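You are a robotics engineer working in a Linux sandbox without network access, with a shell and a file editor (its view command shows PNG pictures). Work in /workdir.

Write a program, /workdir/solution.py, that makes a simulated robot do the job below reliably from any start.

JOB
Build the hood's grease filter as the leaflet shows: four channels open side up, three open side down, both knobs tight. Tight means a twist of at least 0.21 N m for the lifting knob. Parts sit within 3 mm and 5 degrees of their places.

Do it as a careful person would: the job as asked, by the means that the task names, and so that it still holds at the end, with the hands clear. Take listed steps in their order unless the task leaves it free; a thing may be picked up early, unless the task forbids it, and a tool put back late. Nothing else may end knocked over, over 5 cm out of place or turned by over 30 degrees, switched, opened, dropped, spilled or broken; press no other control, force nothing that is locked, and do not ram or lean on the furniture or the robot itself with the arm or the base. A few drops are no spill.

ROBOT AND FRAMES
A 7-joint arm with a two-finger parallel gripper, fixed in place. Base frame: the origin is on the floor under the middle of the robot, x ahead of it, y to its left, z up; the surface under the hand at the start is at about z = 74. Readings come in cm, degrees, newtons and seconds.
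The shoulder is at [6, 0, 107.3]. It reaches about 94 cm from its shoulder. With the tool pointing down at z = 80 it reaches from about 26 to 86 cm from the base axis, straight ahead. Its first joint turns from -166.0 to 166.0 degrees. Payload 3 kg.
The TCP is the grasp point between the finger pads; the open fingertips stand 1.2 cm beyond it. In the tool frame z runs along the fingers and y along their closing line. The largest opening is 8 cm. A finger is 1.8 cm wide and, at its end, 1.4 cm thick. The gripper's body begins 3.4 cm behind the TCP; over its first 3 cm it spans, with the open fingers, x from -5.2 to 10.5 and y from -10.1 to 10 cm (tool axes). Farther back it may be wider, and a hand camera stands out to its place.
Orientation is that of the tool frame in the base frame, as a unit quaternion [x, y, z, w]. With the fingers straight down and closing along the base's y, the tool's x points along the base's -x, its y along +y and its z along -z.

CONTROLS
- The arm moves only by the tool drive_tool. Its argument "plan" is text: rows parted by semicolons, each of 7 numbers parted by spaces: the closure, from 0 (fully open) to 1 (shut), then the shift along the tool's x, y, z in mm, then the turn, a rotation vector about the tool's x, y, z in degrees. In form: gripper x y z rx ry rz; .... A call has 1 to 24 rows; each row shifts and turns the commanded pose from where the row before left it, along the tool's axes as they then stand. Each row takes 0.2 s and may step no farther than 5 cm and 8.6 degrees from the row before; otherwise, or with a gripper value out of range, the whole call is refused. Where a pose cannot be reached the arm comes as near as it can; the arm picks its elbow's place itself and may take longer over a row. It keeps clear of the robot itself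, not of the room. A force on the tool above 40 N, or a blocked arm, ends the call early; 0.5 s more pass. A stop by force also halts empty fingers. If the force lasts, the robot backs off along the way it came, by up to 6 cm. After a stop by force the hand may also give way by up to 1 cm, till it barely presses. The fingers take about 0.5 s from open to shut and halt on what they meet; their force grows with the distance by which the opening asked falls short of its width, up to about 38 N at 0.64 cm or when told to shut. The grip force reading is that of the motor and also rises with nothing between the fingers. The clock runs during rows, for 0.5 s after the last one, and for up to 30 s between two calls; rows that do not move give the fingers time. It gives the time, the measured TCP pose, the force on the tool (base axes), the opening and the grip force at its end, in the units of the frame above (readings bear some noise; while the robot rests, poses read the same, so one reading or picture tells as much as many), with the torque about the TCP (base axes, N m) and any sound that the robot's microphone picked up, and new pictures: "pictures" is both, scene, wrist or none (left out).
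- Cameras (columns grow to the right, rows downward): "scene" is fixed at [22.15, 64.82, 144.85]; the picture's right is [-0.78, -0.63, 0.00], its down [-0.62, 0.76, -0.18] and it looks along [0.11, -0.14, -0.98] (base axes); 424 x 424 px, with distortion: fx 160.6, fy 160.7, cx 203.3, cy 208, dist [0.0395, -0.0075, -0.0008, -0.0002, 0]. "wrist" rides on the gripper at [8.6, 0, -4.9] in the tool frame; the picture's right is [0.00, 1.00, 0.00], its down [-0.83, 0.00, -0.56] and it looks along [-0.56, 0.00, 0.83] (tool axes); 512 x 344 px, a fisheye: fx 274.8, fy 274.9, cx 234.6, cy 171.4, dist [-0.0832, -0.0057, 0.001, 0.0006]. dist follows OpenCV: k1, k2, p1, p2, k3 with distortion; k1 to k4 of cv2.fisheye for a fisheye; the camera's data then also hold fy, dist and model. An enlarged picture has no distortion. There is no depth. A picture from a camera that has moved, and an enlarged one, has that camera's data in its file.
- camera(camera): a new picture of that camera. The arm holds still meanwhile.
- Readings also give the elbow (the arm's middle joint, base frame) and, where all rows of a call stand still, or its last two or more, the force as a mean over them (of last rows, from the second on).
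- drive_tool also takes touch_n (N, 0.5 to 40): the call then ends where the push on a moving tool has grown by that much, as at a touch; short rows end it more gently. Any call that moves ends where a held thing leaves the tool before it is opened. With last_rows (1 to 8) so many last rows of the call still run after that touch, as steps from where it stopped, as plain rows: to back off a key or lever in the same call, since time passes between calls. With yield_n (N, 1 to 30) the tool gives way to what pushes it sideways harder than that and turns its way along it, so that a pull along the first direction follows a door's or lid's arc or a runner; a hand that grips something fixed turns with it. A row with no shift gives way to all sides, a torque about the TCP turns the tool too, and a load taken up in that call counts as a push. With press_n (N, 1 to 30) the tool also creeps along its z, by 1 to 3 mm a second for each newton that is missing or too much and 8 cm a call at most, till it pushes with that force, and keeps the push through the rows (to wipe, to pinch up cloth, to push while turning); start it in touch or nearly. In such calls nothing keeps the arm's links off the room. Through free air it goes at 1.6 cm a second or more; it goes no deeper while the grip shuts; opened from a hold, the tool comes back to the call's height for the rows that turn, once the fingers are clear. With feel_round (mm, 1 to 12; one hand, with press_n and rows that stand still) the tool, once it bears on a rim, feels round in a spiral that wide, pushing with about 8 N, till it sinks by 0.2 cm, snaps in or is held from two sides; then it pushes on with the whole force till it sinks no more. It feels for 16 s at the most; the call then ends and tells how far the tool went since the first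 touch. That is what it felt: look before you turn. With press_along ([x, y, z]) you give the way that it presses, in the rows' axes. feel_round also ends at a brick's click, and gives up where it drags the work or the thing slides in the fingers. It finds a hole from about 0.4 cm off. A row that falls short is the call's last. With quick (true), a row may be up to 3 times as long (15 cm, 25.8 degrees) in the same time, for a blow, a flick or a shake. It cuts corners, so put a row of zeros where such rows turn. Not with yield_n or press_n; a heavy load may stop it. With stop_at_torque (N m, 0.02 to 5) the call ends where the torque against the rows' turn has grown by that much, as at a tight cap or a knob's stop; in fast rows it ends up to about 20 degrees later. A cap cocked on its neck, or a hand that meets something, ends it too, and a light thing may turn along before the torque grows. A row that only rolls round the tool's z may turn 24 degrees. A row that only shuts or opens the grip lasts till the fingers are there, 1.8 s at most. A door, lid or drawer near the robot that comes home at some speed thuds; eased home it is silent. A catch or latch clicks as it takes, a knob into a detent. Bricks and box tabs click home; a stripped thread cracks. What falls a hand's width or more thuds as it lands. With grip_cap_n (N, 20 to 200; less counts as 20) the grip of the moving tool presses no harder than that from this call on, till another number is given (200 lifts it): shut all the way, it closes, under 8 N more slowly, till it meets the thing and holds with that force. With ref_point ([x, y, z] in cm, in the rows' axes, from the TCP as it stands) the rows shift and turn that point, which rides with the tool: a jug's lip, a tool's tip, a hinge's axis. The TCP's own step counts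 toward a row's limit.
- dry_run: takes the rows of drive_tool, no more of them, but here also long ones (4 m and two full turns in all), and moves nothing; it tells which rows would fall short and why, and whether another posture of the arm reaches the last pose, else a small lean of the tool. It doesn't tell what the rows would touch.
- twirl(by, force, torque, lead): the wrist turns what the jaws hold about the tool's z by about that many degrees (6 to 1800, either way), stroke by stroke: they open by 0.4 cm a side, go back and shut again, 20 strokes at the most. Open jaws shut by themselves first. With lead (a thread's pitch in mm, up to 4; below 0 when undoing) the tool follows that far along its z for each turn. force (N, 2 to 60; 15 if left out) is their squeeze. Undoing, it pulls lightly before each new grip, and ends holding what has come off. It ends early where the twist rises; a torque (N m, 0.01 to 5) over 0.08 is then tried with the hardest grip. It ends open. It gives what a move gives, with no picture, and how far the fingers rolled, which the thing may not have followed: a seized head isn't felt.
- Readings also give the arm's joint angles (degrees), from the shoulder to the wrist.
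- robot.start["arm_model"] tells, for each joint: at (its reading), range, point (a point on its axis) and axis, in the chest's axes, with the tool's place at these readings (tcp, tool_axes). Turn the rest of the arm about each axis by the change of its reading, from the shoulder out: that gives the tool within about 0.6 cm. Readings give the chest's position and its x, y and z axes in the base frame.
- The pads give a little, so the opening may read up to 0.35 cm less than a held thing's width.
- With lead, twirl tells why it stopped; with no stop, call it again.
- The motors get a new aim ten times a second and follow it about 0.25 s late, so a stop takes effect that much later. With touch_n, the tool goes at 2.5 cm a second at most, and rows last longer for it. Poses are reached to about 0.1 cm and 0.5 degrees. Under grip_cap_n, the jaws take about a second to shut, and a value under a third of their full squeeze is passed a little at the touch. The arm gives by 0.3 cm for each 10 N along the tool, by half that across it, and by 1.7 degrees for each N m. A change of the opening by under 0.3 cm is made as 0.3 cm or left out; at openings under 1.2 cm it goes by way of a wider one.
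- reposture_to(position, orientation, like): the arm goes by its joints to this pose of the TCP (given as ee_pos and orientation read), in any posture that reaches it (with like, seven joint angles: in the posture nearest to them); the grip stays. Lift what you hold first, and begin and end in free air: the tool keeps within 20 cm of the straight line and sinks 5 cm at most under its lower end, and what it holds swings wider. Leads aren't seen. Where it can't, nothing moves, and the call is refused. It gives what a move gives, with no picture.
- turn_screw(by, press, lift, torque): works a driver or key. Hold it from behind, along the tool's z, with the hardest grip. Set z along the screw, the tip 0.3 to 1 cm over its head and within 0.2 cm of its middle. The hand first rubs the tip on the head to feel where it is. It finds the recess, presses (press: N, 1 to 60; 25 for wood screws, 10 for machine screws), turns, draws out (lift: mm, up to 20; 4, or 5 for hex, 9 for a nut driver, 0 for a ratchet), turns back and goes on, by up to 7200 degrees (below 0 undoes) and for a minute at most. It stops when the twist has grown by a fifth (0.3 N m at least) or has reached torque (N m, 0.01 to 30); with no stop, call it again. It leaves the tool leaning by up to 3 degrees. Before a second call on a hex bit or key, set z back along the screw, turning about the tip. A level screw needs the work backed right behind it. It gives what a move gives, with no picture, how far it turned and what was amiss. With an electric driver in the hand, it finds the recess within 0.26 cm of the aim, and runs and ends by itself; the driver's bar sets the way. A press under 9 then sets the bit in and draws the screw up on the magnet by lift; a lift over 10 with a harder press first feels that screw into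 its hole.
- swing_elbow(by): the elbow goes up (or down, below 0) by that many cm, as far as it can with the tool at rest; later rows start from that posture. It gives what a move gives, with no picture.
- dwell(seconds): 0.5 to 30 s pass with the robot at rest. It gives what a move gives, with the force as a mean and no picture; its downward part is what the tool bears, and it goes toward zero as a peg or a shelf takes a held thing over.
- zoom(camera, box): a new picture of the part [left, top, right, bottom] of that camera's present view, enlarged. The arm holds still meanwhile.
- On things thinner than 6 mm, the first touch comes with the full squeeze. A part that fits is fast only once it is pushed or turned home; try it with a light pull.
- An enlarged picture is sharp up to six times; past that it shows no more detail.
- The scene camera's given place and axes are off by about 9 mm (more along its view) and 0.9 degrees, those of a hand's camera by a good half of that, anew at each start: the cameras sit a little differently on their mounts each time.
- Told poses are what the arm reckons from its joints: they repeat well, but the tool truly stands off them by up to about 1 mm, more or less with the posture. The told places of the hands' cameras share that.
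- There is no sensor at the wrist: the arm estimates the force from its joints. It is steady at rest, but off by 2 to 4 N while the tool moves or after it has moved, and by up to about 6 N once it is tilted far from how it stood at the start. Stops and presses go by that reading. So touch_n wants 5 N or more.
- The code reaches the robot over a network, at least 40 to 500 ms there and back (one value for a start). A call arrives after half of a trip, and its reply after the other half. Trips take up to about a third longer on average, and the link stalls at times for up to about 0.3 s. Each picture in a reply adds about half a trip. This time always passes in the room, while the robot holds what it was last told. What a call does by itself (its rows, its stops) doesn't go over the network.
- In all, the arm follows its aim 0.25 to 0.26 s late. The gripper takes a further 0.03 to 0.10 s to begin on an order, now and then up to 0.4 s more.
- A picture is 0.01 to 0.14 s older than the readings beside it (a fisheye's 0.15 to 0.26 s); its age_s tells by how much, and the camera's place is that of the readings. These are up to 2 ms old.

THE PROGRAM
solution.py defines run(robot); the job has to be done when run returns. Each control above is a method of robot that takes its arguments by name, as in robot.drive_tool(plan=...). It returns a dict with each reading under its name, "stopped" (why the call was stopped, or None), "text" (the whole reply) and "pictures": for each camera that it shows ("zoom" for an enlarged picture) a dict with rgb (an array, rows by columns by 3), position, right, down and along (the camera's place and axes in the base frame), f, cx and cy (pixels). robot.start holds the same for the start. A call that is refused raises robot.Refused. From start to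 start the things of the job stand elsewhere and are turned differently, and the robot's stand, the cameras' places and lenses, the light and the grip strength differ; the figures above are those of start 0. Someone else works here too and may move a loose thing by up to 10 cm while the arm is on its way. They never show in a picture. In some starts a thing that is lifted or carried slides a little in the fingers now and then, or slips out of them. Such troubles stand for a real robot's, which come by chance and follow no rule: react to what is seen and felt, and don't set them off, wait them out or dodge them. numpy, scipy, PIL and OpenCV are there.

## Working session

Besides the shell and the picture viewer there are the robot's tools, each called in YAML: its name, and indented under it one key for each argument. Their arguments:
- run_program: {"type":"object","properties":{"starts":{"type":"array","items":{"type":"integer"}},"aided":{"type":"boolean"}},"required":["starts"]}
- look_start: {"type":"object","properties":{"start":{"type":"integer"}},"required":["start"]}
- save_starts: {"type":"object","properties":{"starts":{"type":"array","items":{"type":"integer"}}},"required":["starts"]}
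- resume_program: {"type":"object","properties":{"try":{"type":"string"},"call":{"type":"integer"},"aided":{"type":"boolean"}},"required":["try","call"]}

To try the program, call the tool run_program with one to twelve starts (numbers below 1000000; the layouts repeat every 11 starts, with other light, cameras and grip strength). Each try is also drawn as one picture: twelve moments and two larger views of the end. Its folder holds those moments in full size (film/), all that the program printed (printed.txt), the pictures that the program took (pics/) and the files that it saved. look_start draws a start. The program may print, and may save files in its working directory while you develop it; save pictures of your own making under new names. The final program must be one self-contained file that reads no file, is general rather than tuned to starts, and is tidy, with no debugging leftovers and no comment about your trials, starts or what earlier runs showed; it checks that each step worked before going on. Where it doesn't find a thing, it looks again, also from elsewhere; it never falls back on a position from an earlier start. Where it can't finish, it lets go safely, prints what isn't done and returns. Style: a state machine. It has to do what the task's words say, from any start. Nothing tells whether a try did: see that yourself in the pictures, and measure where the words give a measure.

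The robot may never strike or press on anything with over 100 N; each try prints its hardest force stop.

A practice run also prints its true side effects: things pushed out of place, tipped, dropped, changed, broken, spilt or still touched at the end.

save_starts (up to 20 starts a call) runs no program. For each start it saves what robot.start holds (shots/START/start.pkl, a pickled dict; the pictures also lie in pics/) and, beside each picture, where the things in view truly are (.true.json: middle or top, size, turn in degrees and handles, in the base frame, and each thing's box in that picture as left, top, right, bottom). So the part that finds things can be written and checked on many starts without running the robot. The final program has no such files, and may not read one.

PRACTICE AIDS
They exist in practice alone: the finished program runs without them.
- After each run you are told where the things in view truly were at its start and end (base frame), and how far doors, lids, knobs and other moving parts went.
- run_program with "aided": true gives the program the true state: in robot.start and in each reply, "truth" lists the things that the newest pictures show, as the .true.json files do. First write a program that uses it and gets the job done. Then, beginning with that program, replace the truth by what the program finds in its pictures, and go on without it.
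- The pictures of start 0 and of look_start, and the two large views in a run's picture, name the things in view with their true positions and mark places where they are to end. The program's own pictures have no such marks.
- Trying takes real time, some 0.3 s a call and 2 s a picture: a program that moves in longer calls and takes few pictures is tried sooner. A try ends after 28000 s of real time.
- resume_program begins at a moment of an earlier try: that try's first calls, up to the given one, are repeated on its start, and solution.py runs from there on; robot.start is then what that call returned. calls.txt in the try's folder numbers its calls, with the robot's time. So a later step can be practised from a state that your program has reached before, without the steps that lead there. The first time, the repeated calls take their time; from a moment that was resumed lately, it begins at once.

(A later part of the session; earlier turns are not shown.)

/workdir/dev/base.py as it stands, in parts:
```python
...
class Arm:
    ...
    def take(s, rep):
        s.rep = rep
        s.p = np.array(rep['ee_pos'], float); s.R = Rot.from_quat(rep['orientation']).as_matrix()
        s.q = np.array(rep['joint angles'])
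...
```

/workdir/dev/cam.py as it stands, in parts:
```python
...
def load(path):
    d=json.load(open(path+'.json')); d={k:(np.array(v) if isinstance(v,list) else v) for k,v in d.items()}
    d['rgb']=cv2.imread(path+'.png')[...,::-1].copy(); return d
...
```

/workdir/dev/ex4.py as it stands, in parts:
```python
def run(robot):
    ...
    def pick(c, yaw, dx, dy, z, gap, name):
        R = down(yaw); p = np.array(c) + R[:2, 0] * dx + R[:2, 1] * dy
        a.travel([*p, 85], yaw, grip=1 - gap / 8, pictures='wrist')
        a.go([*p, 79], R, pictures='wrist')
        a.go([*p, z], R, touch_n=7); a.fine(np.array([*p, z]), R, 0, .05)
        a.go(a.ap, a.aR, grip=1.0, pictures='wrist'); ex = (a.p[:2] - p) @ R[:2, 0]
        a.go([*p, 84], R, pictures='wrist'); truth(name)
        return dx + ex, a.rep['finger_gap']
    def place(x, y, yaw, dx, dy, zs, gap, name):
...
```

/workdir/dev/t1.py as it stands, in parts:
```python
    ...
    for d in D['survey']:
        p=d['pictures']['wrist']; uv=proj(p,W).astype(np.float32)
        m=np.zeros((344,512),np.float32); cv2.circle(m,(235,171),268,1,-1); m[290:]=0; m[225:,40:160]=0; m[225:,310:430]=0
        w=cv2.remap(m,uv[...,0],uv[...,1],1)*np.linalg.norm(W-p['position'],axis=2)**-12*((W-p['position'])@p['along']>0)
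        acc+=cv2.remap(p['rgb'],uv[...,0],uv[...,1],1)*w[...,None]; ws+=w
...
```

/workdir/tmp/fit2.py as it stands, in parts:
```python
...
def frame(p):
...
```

View /workdir/tmp/a.png

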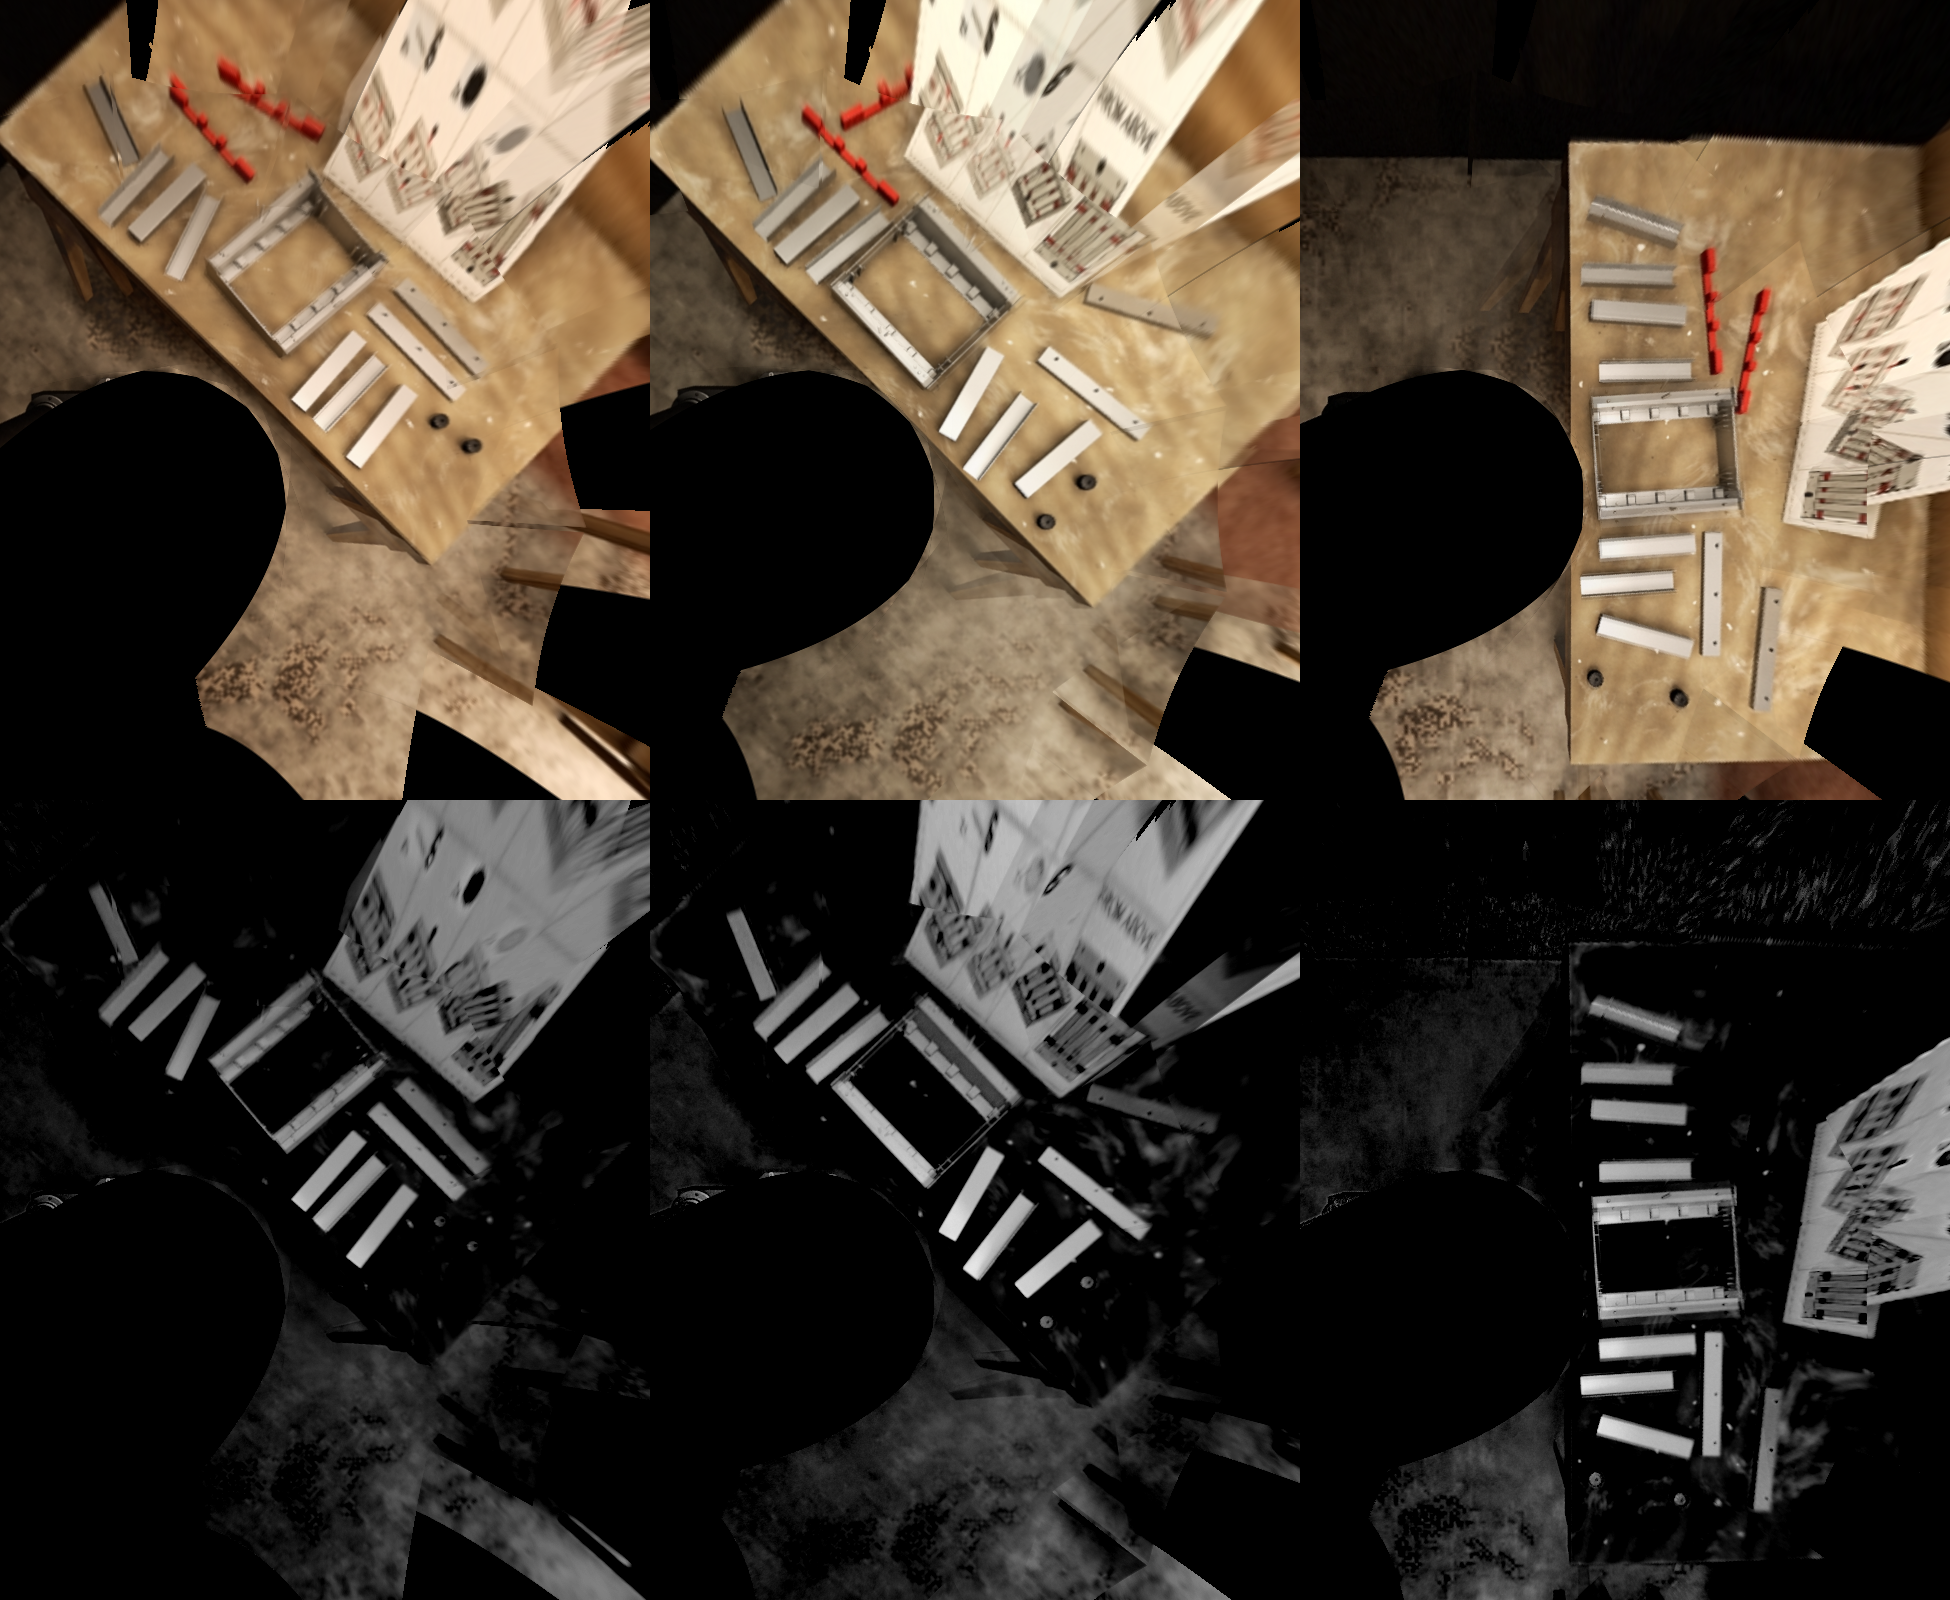

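```bash
cd /workdir && cat > src/a_geometry.py <<'EOF'
"""Builds the hood's grease filter in the leaflet's order.

Four channels open side up, two spacer combs, three channels open side down, two end rails, two knobs.
Everything is found with the hand camera, by fitting edge models of the parts to its pictures.
Lengths are in cm; a pose is a 4 x 4 matrix in the base frame.
"""
import itertools
from dataclasses import dataclass

import cv2
import numpy as np
from scipy.spatial.transform import Rotation

TABLE = 74.0
UP = np.array([0.0, 0.0, 1.0])


# ---------------------------------------------------------------- poses

def pose_of(position=(0, 0, 0), rotation=np.eye(3)):
    pose = np.eye(4)
    pose[:3, :3], pose[:3, 3] = rotation, position
    return pose


def turned(degrees):
    """Rotation matrix of a rotation vector given in degrees."""
    return cv2.Rodrigues(np.radians(np.asarray(degrees, float)))[0]


def turn_of(rotation):
    return Rotation.from_matrix(rotation[:3, :3]).as_rotvec(degrees=True)


def nudge(step):
    """Pose of a shift (first three numbers) and a turn (last three)."""
    return pose_of(step[:3], turned(step[3:]))


def level(x, y, z, yaw):
    return nudge([x, y, z, 0, 0, yaw])


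def inverse(pose):
    return pose_of(-pose[:3, 3] @ pose[:3, :3], pose[:3, :3].T)


def moved(pose, points):
    return np.asarray(points, float) @ pose[:3, :3].T + pose[:3, 3]


def heading(vector):
    return np.degrees(np.arctan2(vector[1], vector[0]))


def direction(degrees):
    return np.array([np.cos(np.radians(degrees)), np.sin(np.radians(degrees)), 0.0])


def wrapped(degrees, span=360):
    return (degrees + span / 2) % span - span / 2


def span(low, high, step):
    return np.linspace(low, high, int(np.ceil((high - low) / step - 1e-9)) + 1)


def box_distance(points, boxes):
    """Distance of each point from the nearest of the boxes; negative inside one."""
    beyond = np.maximum(boxes[None, :, 0] - points[:, None], points[:, None] - boxes[None, :, 1])
    return (np.linalg.norm(np.maximum(beyond, 0), axis=2) + np.minimum(beyond.max(axis=2), 0)).min(axis=1)


def blocked(eye, points, boxes, beyond=False):
    """Whether the sight line to each point (or on through it) passes through one of the boxes."""
    rays = points - eye
    rays[np.abs(rays) < 1e-9] = 1e-9
    first = (boxes[:, 0, None] + 0.01 - eye) / rays
    second = (boxes[:, 1, None] - 0.01 - eye) / rays
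    enter, leave = np.minimum(first, second).max(axis=2), np.maximum(first, second).min(axis=2)
    return ((leave > np.maximum(enter, 0)) & (beyond | (enter < 0.998))).any(axis=0)

EOF
cat > src/b_shapes.py <<'EOF'

# ---------------------------------------------------------------- what the things look like

def box(x0, x1, y0, y1, z0, z1):
    return np.sort([[x0, y0, z0], [x1, y1, z1]], axis=0)


def line(start, end, outward, spacing=0.4):
    """Samples along an edge: rows of point, tangent and the direction away from the face that it bounds."""
    start, end = np.array(start, float), np.array(end, float)
    length = np.linalg.norm(end - start)
    count = max(1, round(length / spacing))
    return [[*(start + (end - start) * (i + 0.5) / count), *((end - start) / length), *outward] for i in range(count)]


def sides(x, y, z, spacing=0.4):
    return [row for s in (-1, 1) for row in line((-x, s * y, z), (x, s * y, z), (0, s, 0), spacing)]


def ends(x, y, z, spacing=0.15):
    return [row for s in (-1, 1) for row in line((s * x, -y, z), (s * x, y, z), (s, 0, 0), spacing)]


def ring(x, y, z, radius, count, facing=1):
    return [[*(np.array([x, y, z]) + radius * direction(a)), *direction(a + 90), *(facing * direction(a))]
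            for a in np.arange(count) * 360 / count]


def shifted(rows, x, y):
    return list(np.array(rows) + [x, y, 0, 0, 0, 0, 0, 0, 0])


def box_edges(boxes):
    rows = []
    for (low, high), axis, first, second in itertools.product(boxes, range(3), (0, 1), (0, 1)):
        start, outward = low.copy(), np.zeros(3)
        for other, far in (((axis + 1) % 3, first), ((axis + 2) % 3, second)):
            start[other], outward[other] = (high if far else low)[other], 0.7 if far else -0.7
        end = start.copy()
        end[axis] = high[axis]
        rows += line(start, end, outward, 0.2 if axis else 0.4)
    return rows


class Shape:
    """A thing as boxes (they hide and obstruct) and edges (they are fitted). Its origin is under its middle."""

    def __init__(self, name, colour, boxes, edges, outline=False):
        self.name, self.colour, self.outline = name, colour, outline
        self.boxes, self.edges = np.array(boxes, float), np.array(edges, float)
        self.size = self.boxes[:, 1].max(axis=0) - self.boxes[:, 0].min(axis=0)
        self.cloud = np.array([point for low, high in self.boxes
                               for point in itertools.product(*(span(a, b, 0.9) for a, b in zip(low, high)))])


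def frame_shape():
    boxes, edges = [], sides(12.7, 11.87, 4.1) + ends(13.1, 8.2, 4.1, 0.4)
    for s in (-1, 1):
        boxes += [box(-13.1, 13.1, s * 9.75, s * 11.87, 0, 4.1), box(-12.8, 12.8, s * 7.2, s * 9.7, 0, 0.3),
                  box(s * 12.8, s * 13.1, -11.9, 11.9, 0, 4.1), box(-0.3, 0.3, s * 10.5, s * 11.1, 4.1, 6.5)]
        edges += line((-12.6, s * 9.83, 4.1), (12.6, s * 9.83, 4.1), (0, -s, 0))
        edges += line((-12.6, s * 7.2, 0.3), (12.6, s * 7.2, 0.3), (0, -s, 0))
        edges += line((s * 12.84, -8.2, 4.1), (s * 12.84, 8.2, 4.1), (-s, 0, 0))
        for t in (-1, 1):
            boxes += [box(t * 12.8, t * 13.1, s * 8.3, s * 11.9, 4.1, 4.7),
                      box(t * 9.7, t * 10.3, s * 10.5, s * 11.1, 4.1, 4.8)]
            edges += line((t * 13.1, s * 8.4, 4.7), (t * 13.1, s * 11.8, 4.7), (t, 0, 0))
        for x in (-6, 0, 6):
            boxes.append(box(x - 0.7, x + 0.7, s * 7.8, s * 9.55, 0.3, 1.12))
            edges += shifted(ends(0.705, 0.8, 1.12, 0.25) + sides(0.65, 0.865, 1.12, 0.25), x, s * 8.665)
    return Shape('frame', 'metal', boxes, edges)


def leaflet_shape():
    boxes = [box(-21, 21, 13.4 * (k + 1) / 9, 19.3 - 5.9 * (k + 1) / 9 + 0.1, 26.5 * k / 9, 26.5 * (k + 1) / 9)
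             for k in range(9)]
    edges = line((-21, 0, 0.1), (21, 0, 0.1), (0, -1, 0), 0.8)
    for s in (-1, 1):
        edges += line((s * 21, 0, 0.1), (s * 21, 13.4, 26.5), (s, 0, 0), 0.8)
    return Shape('leaflet', 'paper', boxes, edges)


CHANNEL_WALLS = [box(-9.55, 9.55, s * 1.88, s * 2.0, 0, 1.6) for s in (-1, 1)]
COMB_BOXES = [box(-12.7, 12.7, -0.7, 0.7, 0, 0.5)] + [box(s * a, s * b, -0.7, 0.7, 0.5, 1.62)
                                                       for s in (-1, 1) for a, b in ((2.1, 3.9), (8.1, 12.7))]
FRAME = frame_shape()
LEAFLET = leaflet_shape()
TROUGH = Shape('channel (open side up)', 'metal', CHANNEL_WALLS + [box(-9.55, 9.55, -2, 2, 0, 0.12)],
               sides(9.4, 2.0, 1.6) + sides(9.4, 1.88, 0.12) + ends(9.55, 1.8, 0.12))
CAP = Shape('channel (open side down)', 'metal', CHANNEL_WALLS + [box(-9.55, 9.55, -2, 2, 1.48, 1.6)],
            sides(9.4, 2.0, 1.6) + ends(9.55, 1.8, 1.6))
COMB = Shape('spacer comb', 'red', COMB_BOXES, box_edges(COMB_BOXES), outline=True)
RAIL = Shape('end rail', 'metal', [box(-12.7, 12.7, -1.8, 1.8, 0, 0.9)],
             sides(12.5, 1.8, 0.9) + ends(12.7, 1.6, 0.9)
             + [row for x in (-10, 0, 10) for row in ring(x, 0.7, 0.9, 0.37, 12, -1)])
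KNOB = Shape('lifting knob', 'black', [box(-1.0, 1.0, -1.0, 1.0, 0, 1.8)], ring(0, 0, 1.8, 1.45, 42))


@dataclass(eq=False)
class Thing:
    shape: Shape
    pose: np.ndarray

    @property
    def place(self):
        return self.pose[:3, 3]

EOF
cat > src/c_vision.py <<'EOF'

# ---------------------------------------------------------------- seeing

def finger_boxes(gap):
    return [box(-x, x, s * (gap / 2 + inner), s * (gap / 2 + outer), top, bottom) for s in (-1, 1)
            for x, inner, outer, top, bottom in ((0.9, 0, 1.45, -0.4, 1.2), (1.1, 0, 2.1, -1.3, -0.4),
                                                 (1.3, 0, 2.7, -2.1, -1.3), (1.6, 0, 3.6, -3.4, -2.1))]


def sampled(image, pixels):
    """Values of an image at pixel positions held in an array of any shape."""
    flat = pixels.reshape(-1, 2).astype(np.float32)
    padded = np.resize(flat, (-(-max(len(flat), 1) // 1024), 1024, 2))
    values = cv2.remap(image, padded, None, cv2.INTER_LINEAR)
    return values.reshape(-1, *image.shape[2:])[:len(flat)].reshape(*pixels.shape[:-1], *image.shape[2:])


class Eye:
    """What is learnt about the hand camera: how it sits off its told place, and how it shows the table."""

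    def __init__(self):
        self.offset = np.eye(4)
        self.blue, self.green = 0.58, 0.81


class View:
    """One picture of the hand camera."""

    def __init__(self, eye, reply):
        picture = reply['pictures']['wrist']
        self.eye, self.gap = eye, reply['finger_gap']
        self.tool = pose_of(reply['ee_pos'], Rotation.from_quat(reply['orientation']).as_matrix())
        self.told = pose_of(picture['position'], np.c_[picture['right'], picture['down'], picture['along']])
        self.focal, self.centre = np.array([picture['f'], picture['fy']]), np.array([picture['cx'], picture['cy']])
        self.bend = picture['dist']
        self.rgb = cv2.GaussianBlur(picture['rgb'].astype(np.float32), None, 0.7)
        self.slopes = {}
        self.clear = self.clear_pixels()

    @property
    def camera(self):
        return self.told @ self.eye.offset

    def pixels(self, points, camera=None):
        camera = self.camera if camera is None else camera
        local = (points - camera[:3, 3]) @ camera[:3, :3]
        radius = np.hypot(local[..., 0], local[..., 1]) + 1e-9
        angle = np.minimum(np.arctan2(radius, local[..., 2]), 1.5)
        bent = angle * np.polyval([*self.bend[::-1], 1], angle * angle)
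        return local[..., :2] * (bent / radius)[..., None] * self.focal + self.centre

    def clear_pixels(self):
        """1 where the picture shows the room, 0 on the hand and outside the lens's circle."""
        mask = np.zeros(self.rgb.shape[:2], np.uint8)
        cv2.circle(mask, self.centre.astype(int), int(0.97 * self.focal[0]), 1, -1)
        palm = [box(0, 3.2, y, y + 2, -4.4, -3.4) for y in range(-10, 10, 2)]
        for low, high in finger_boxes(self.gap) + palm:
            corners = moved(self.tool, list(itertools.product(*zip(low, high))))
            cv2.fillConvexPoly(mask, cv2.convexHull(self.pixels(corners).astype(np.int32)), 0)
        mask[[0, -1]] = mask[:, [0, -1]] = 0
        return cv2.erode(mask, np.ones((7, 7))).astype(np.float32)

    def slope(self, colour):
        """Gradient of an image in which things of that colour are bright."""
        if colour not in self.slopes:
            red, green, blue = cv2.split(self.rgb)
            image = {'metal': blue - 0.75 * self.eye.blue * red, 'paper': blue,
                     'red': 0.6 * (red - green / self.eye.green), 'black': -60 * np.log(red + 20)}[colour]
            self.slopes[colour] = cv2.merge([cv2.Sobel(image, -1, 1, 0, scale=1 / 8),
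                                             cv2.Sobel(image, -1, 0, 1, scale=1 / 8)])
        return self.slopes[colour]

    def edges(self, thing, others=()):
        """The thing's edge samples that this view can show: own points, pixels, outward normals, pixels per cm."""
        shape, eye = thing.shape, self.camera[:3, 3]
        points, tangents, outward = np.split(shape.edges, 3, axis=1)
        world = moved(thing.pose, points)
        pixels = self.pixels(world)
        keep = sampled(self.clear, pixels) > 0.99
        own_eye = moved(inverse(thing.pose), eye)
        keep[keep] = ~blocked(own_eye, (points + 0.03 * outward * shape.outline)[keep], shape.boxes, shape.outline)
        for other in others:
            back = inverse(other.pose)
            keep[keep] = ~blocked(moved(back, eye), moved(back, world[keep]), other.shape.boxes)
        points, pixels = points[keep], pixels[keep]
        along = self.pixels(moved(thing.pose, points + 0.01 * tangents[keep])) - pixels
        normals = along[:, ::-1] * [1, -1] / (np.linalg.norm(along, axis=1, keepdims=True) + 1e-12)
        scale = 100 * ((self.pixels(moved(thing.pose, points + 0.01 * outward[keep])) - pixels) * normals).sum(axis=1)
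        return points, pixels, normals * np.sign(scale)[:, None], np.abs(scale)

    def agreement(self, colour, pixels, normals):
        """From -1 to 1: how well the picture shows an edge with these normals at these pixels."""
        slope = sampled(self.slope(colour), pixels)
        size = np.linalg.norm(slope, axis=-1)
        cosine = -(slope * normals).sum(axis=-1) / (size + 1e-6)
        return cosine ** 3 * size / (size + 1.5) * sampled(self.clear, pixels)

    def matches(self, thing, others, reach):
        """Edge samples with the pixels, within reach (cm) across the edge, at which the picture shows them."""
        points, pixels, normals, scale = self.edges(thing, others)
        steps = np.linspace(-1, 1, 25)
        offsets = np.clip(reach * scale, 2.5, 20)[:, None] * steps
        tries = pixels[:, None] + normals[:, None] * offsets[..., None]
        slope = sampled(self.slope(thing.shape.colour), tries)
        rise = -(slope * normals[:, None]).sum(axis=2)
        peak = (rise >= np.roll(rise, 1, 1)) & (rise > np.roll(rise, -1, 1)) & (np.abs(steps) < 1)
        peak &= (rise > np.maximum(1.5, 0.8 * np.linalg.norm(slope, axis=2))) & (sampled(self.clear, tries) > 0.99)
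        rows = np.flatnonzero(peak.any(axis=1))
        best = (peak * np.sqrt(np.abs(rise)) * np.exp(-steps ** 2)).argmax(axis=1)[rows]
        before, top, after = (rise[rows, best + k] for k in (-1, 0, 1))
        fraction = 0.5 * (before - after) / (before - 2 * top + after - 1e-9)
        found = tries[rows, best] + (tries[rows, best + 1] - tries[rows, best]) * fraction[:, None]
        return points[rows], found, normals[rows], top / (top + 3)


def support(thing, views, others=()):
    """How well (0 to 1) the views show the thing's edges where it is thought to be, and how many samples tell."""
    values = []
    for view in views:
        _, pixels, normals, _ = view.edges(thing, others)
        tries = pixels[:, None] + normals[:, None] * np.array([-1.0, 0, 1.0])[:, None]
        values.append(np.maximum(view.agreement(thing.shape.colour, tries, normals[:, None]).max(axis=1), 0))
    values = np.concatenate(values)
    return values.sum() / max(len(values), 1), len(values)


def slide(thing, views, others, along, across, twist, step):
    """The thing, put where on a grid of level shifts and turns its edges agree best with the views."""
    shifts = np.array(list(itertools.product(span(-along, along, step), span(-across, across, step), [0])))
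    twists = span(-twist, twist, np.degrees(3 * step / thing.shape.size[0]))
    score = -1e-3 * np.linalg.norm(shifts, axis=1) - 1e-4 * np.abs(twists)[:, None]
    for view in views:
        points, _, normals, _ = view.edges(thing, others)
        every = len(points) // 120 + 1
        for row, degrees in zip(score, twists):
            world = moved(thing.pose, moved(level(0, 0, 0, degrees), points[::every]) + shifts[:, None])
            row += every * view.agreement(thing.shape.colour, view.pixels(world), normals[::every]).sum(axis=1)
    i, j = np.unravel_index(score.argmax(), score.shape)
    return Thing(thing.shape, thing.pose @ level(*shifts[j], twists[i]))


LYING = (3, 3, 0, 0, 0, 10)


def refine(thing, views, others=(), loose=LYING, reaches=(0.6, 0.3, 0.15, 0.1), eye_loose=(0,) * 6, guides=None):
    """Fits the thing's pose, and with eye_loose also the camera's offset, to the edges in the views.

    loose holds the expected errors of the six numbers of a nudge. guides are the poses at which each view
    seems to show the thing at first. Returns the fitted thing and the uncertainty of those six numbers.
    """
    eye, spread = views[0].eye, np.r_[loose, eye_loose].astype(float)
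    free, state, offset = np.flatnonzero(spread), np.zeros(12), eye.offset

    def misses(x):
        pose, shift = thing.pose @ nudge(x[:6]), offset @ nudge(x[6:])
        return np.concatenate([((view.pixels(moved(pose, points), view.told @ shift) - pixels) * normals).sum(axis=1)
                               for view, (points, pixels, normals, _) in zip(views, pairs)])

    for reach in reaches:
        poses, guides = guides or [thing.pose @ nudge(state[:6])] * len(views), None
        pairs = [view.matches(Thing(thing.shape, pose), others, reach) for view, pose in zip(views, poses)]
        trust = np.concatenate([pair[3] for pair in pairs])
        for leniency in (60, 20, 6, 4):
            miss = misses(state)
            jacobian = np.array([(misses(state + 1e-3 * np.eye(12)[k]) - miss) / 1e-3 for k in free]).T
            weight = 0.3 * trust / (1 + (miss / max(0.6, leniency * reach)) ** 2)
            normal = jacobian.T @ (jacobian * weight[:, None]) + np.diag(spread[free] ** -2)
            state[free] -= np.linalg.solve(normal, jacobian.T @ (weight * miss) + state[free] / spread[free] ** 2)
        eye.offset = offset @ nudge(state[6:])
    doubt = np.zeros(12)
    doubt[free] = np.sqrt(np.diag(np.linalg.inv(normal)))
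    return Thing(thing.shape, thing.pose @ nudge(state[:6])), doubt[:6]

EOF
cat > dev/lib.py <<'EOF'
import glob,pickle,sys,time,os
import numpy as np
np.set_printoptions(suppress=True,linewidth=200,precision=3)
for f in sorted(glob.glob('/workdir/src/[a-x]_*.py')): exec(compile(open(f).read(),f,'exec'))
def data(n): return pickle.load(open(sorted(glob.glob(f'/workdir/runs/*_start{n}/data.pkl'))[-1],'rb'))
def draw(view,things,others=(),sc=2,mask=True):
    im=view.rgb.copy()
    if mask: im[...,2]+=60*(1-view.clear)
    im=cv2.resize(np.clip(im,0,255).astype(np.uint8)[...,::-1],None,fx=sc,fy=sc,interpolation=cv2.INTER_CUBIC)
    for t in things:
        _,px,n,_=view.edges(t,[o for o in others if o is not t])
        ag=view.agreement(t.shape.colour,px[:,None]+n[:,None]*np.array([-1.,0,1])[:,None],n[:,None]).max(1) if len(px) else []
        for (u,v),a in zip((px+.5)*sc-.5,ag): cv2.circle(im,(int(round(u)),int(round(v))),1,(0,255,0) if a>.4 else (255,0,255),-1)
    return im
def sheet(L,n,out='/workdir/tmp/a.png'):
    h=max(a.shape[0] for a in L);w=max(a.shape[1] for a in L); M=np.zeros(((len(L)+n-1)//n*h,n*w,3),np.uint8)
    for i,a in enumerate(L): M[i//n*h:i//n*h+a.shape[0],i%n*w:i%n*w+a.shape[1]]=a
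    cv2.imwrite(out,M)
def show(p): return np.r_[p[:3,3],turn_of(p)].round(2)
EOF
cat > dev/t2.py <<'EOF'
exec(open('/workdir/dev/lib.py').read())
for n in (11,12,13,17,20):
  for mode in (0,1):
    D=data(n); eye=Eye(); V=[View(eye,r) for r in D['cal']]
    if mode:
        m=np.mean([inverse(v.tool)@v.told for v in V],axis=0); u,_,vt=np.linalg.svd(m[:3,:3]); m[:3,:3]=u@vt
        for v in V: v.told[:3,3]=(v.tool@m)[:3,3]
    T=[t for t in D['start']['truth'] if 'frame' in t['name']][0]
    F=Thing(FRAME,level(*T['centre'][:2],TABLE,T['yaw'])); t0=time.time()
    g=[slide(F,[v],(),2,2,3,.15) for v in V]; g=[refine(x,[v],loose=(1,1,1,1,1,1),reaches=(.5,.25))[0].pose for x,v in zip(g,V)]
    t1=time.time()
    F,d=refine(F,V,eye_loose=(1,1,1,1,1,1),guides=g,reaches=(.3,.3,.15,.1))
    res=np.concatenate([((v.pixels(moved(F.pose,p))-px)*nn).sum(1) for v in V for p,px,nn,_ in [v.matches(F,(),.1)]])
    per=np.array([show(inverse(F.pose)@refine(F,[v],reaches=(.15,.1))[0].pose) for v in V])
    print(n,mode,T['centre'],T['yaw'],show(F.pose),show(eye.offset),'mad %.2f'%np.median(abs(res)),'sup %.2f'%support(F,V)[0],per.std(0)[[0,1,5]],'%.1f %.1f'%(t1-t0,time.time()-t1))
  if n==11:
    for v in V: v.clear=v.clear_pixels()
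    sheet([draw(v,[F]) for v in (V[0],V[1],V[2],V[5])],2)
EOF
python3 dev/t2.py
```

```text
11 0 [34.3, 46.3, 77.2] -140.0 [  34.38   46.33   74.     -0.     -0.   -139.83] [-0.32  0.71 -0.93 -0.53 -0.38  0.27] mad 0.34 sup 0.87 [0.012 0.008 0.046] 0.8 0.2
11 1 [34.3, 46.3, 77.2] -140.0 [  34.27   46.34   74.     -0.     -0.   -139.93] [-0.28  0.71 -0.93 -0.53 -0.46  0.34] mad 0.35 sup 0.87 [0.017 0.014 0.047] 0.8 0.2
12 0 [40.3, 46.5, 77.2] -46.0 [ 40.28  46.5   74.     0.     0.   -45.39] [-0.2  -0.4   1.44  0.1   0.22 -0.35] mad 0.37 sup 0.86 [0.009 0.012 0.056] 0.8 0.2
12 1 [40.3, 46.5, 77.2] -46.0 [ 40.35  46.47  74.     0.     0.   -45.2 ] [-0.25 -0.41  1.44  0.07  0.33 -0.5 ] mad 0.37 sup 0.86 [0.016 0.008 0.054] 0.8 0.2
13 0 [46.7, 19.4, 77.2] 7.0 [46.62 19.48 74.    0.    0.    7.07] [ 0.66 -0.04  0.55 -0.16  0.65  0.24] mad 0.37 sup 0.89 [0.017 0.012 0.041] 0.8 0.2
13 1 [46.7, 19.4, 77.2] 7.0 [46.66 19.39 74.    0.    0.    7.26] [ 0.61 -0.06  0.54 -0.19  0.74  0.1 ] mad 0.36 sup 0.89 [0.016 0.005 0.041] 0.8 0.2
17 0 [48.3, 9.0, 77.2] 175.0 [ 48.28   8.92  74.     0.     0.   175.07] [ 0.38  0.52 -0.83 -0.37  0.53 -0.2 ] mad 0.35 sup 0.89 [0.011 0.008 0.042] 0.8 0.2
17 1 [48.3, 9.0, 77.2] 175.0 [ 48.25   8.99  74.     0.     0.   175.1 ] [ 0.38  0.51 -0.83 -0.4   0.56 -0.22] mad 0.35 sup 0.89 [0.008 0.008 0.045] 0.8 0.2
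20 0 [49.5, 20.8, 77.2] 176.0 [ 49.48  20.76  74.     0.     0.   176.36] [-0.21 -0.67 -0.52 -0.81  0.33 -0.05] mad 0.35 sup 0.86 [0.019 0.008 0.03 ] 1.0 0.3
20 1 [49.5, 20.8, 77.2] 176.0 [ 49.5   20.82  74.     0.     0.   176.53] [-0.25 -0.63 -0.52 -0.74  0.43 -0.2 ] mad 0.36 sup 0.86 [0.016 0.014 0.03 ] 0.9 0.3
```

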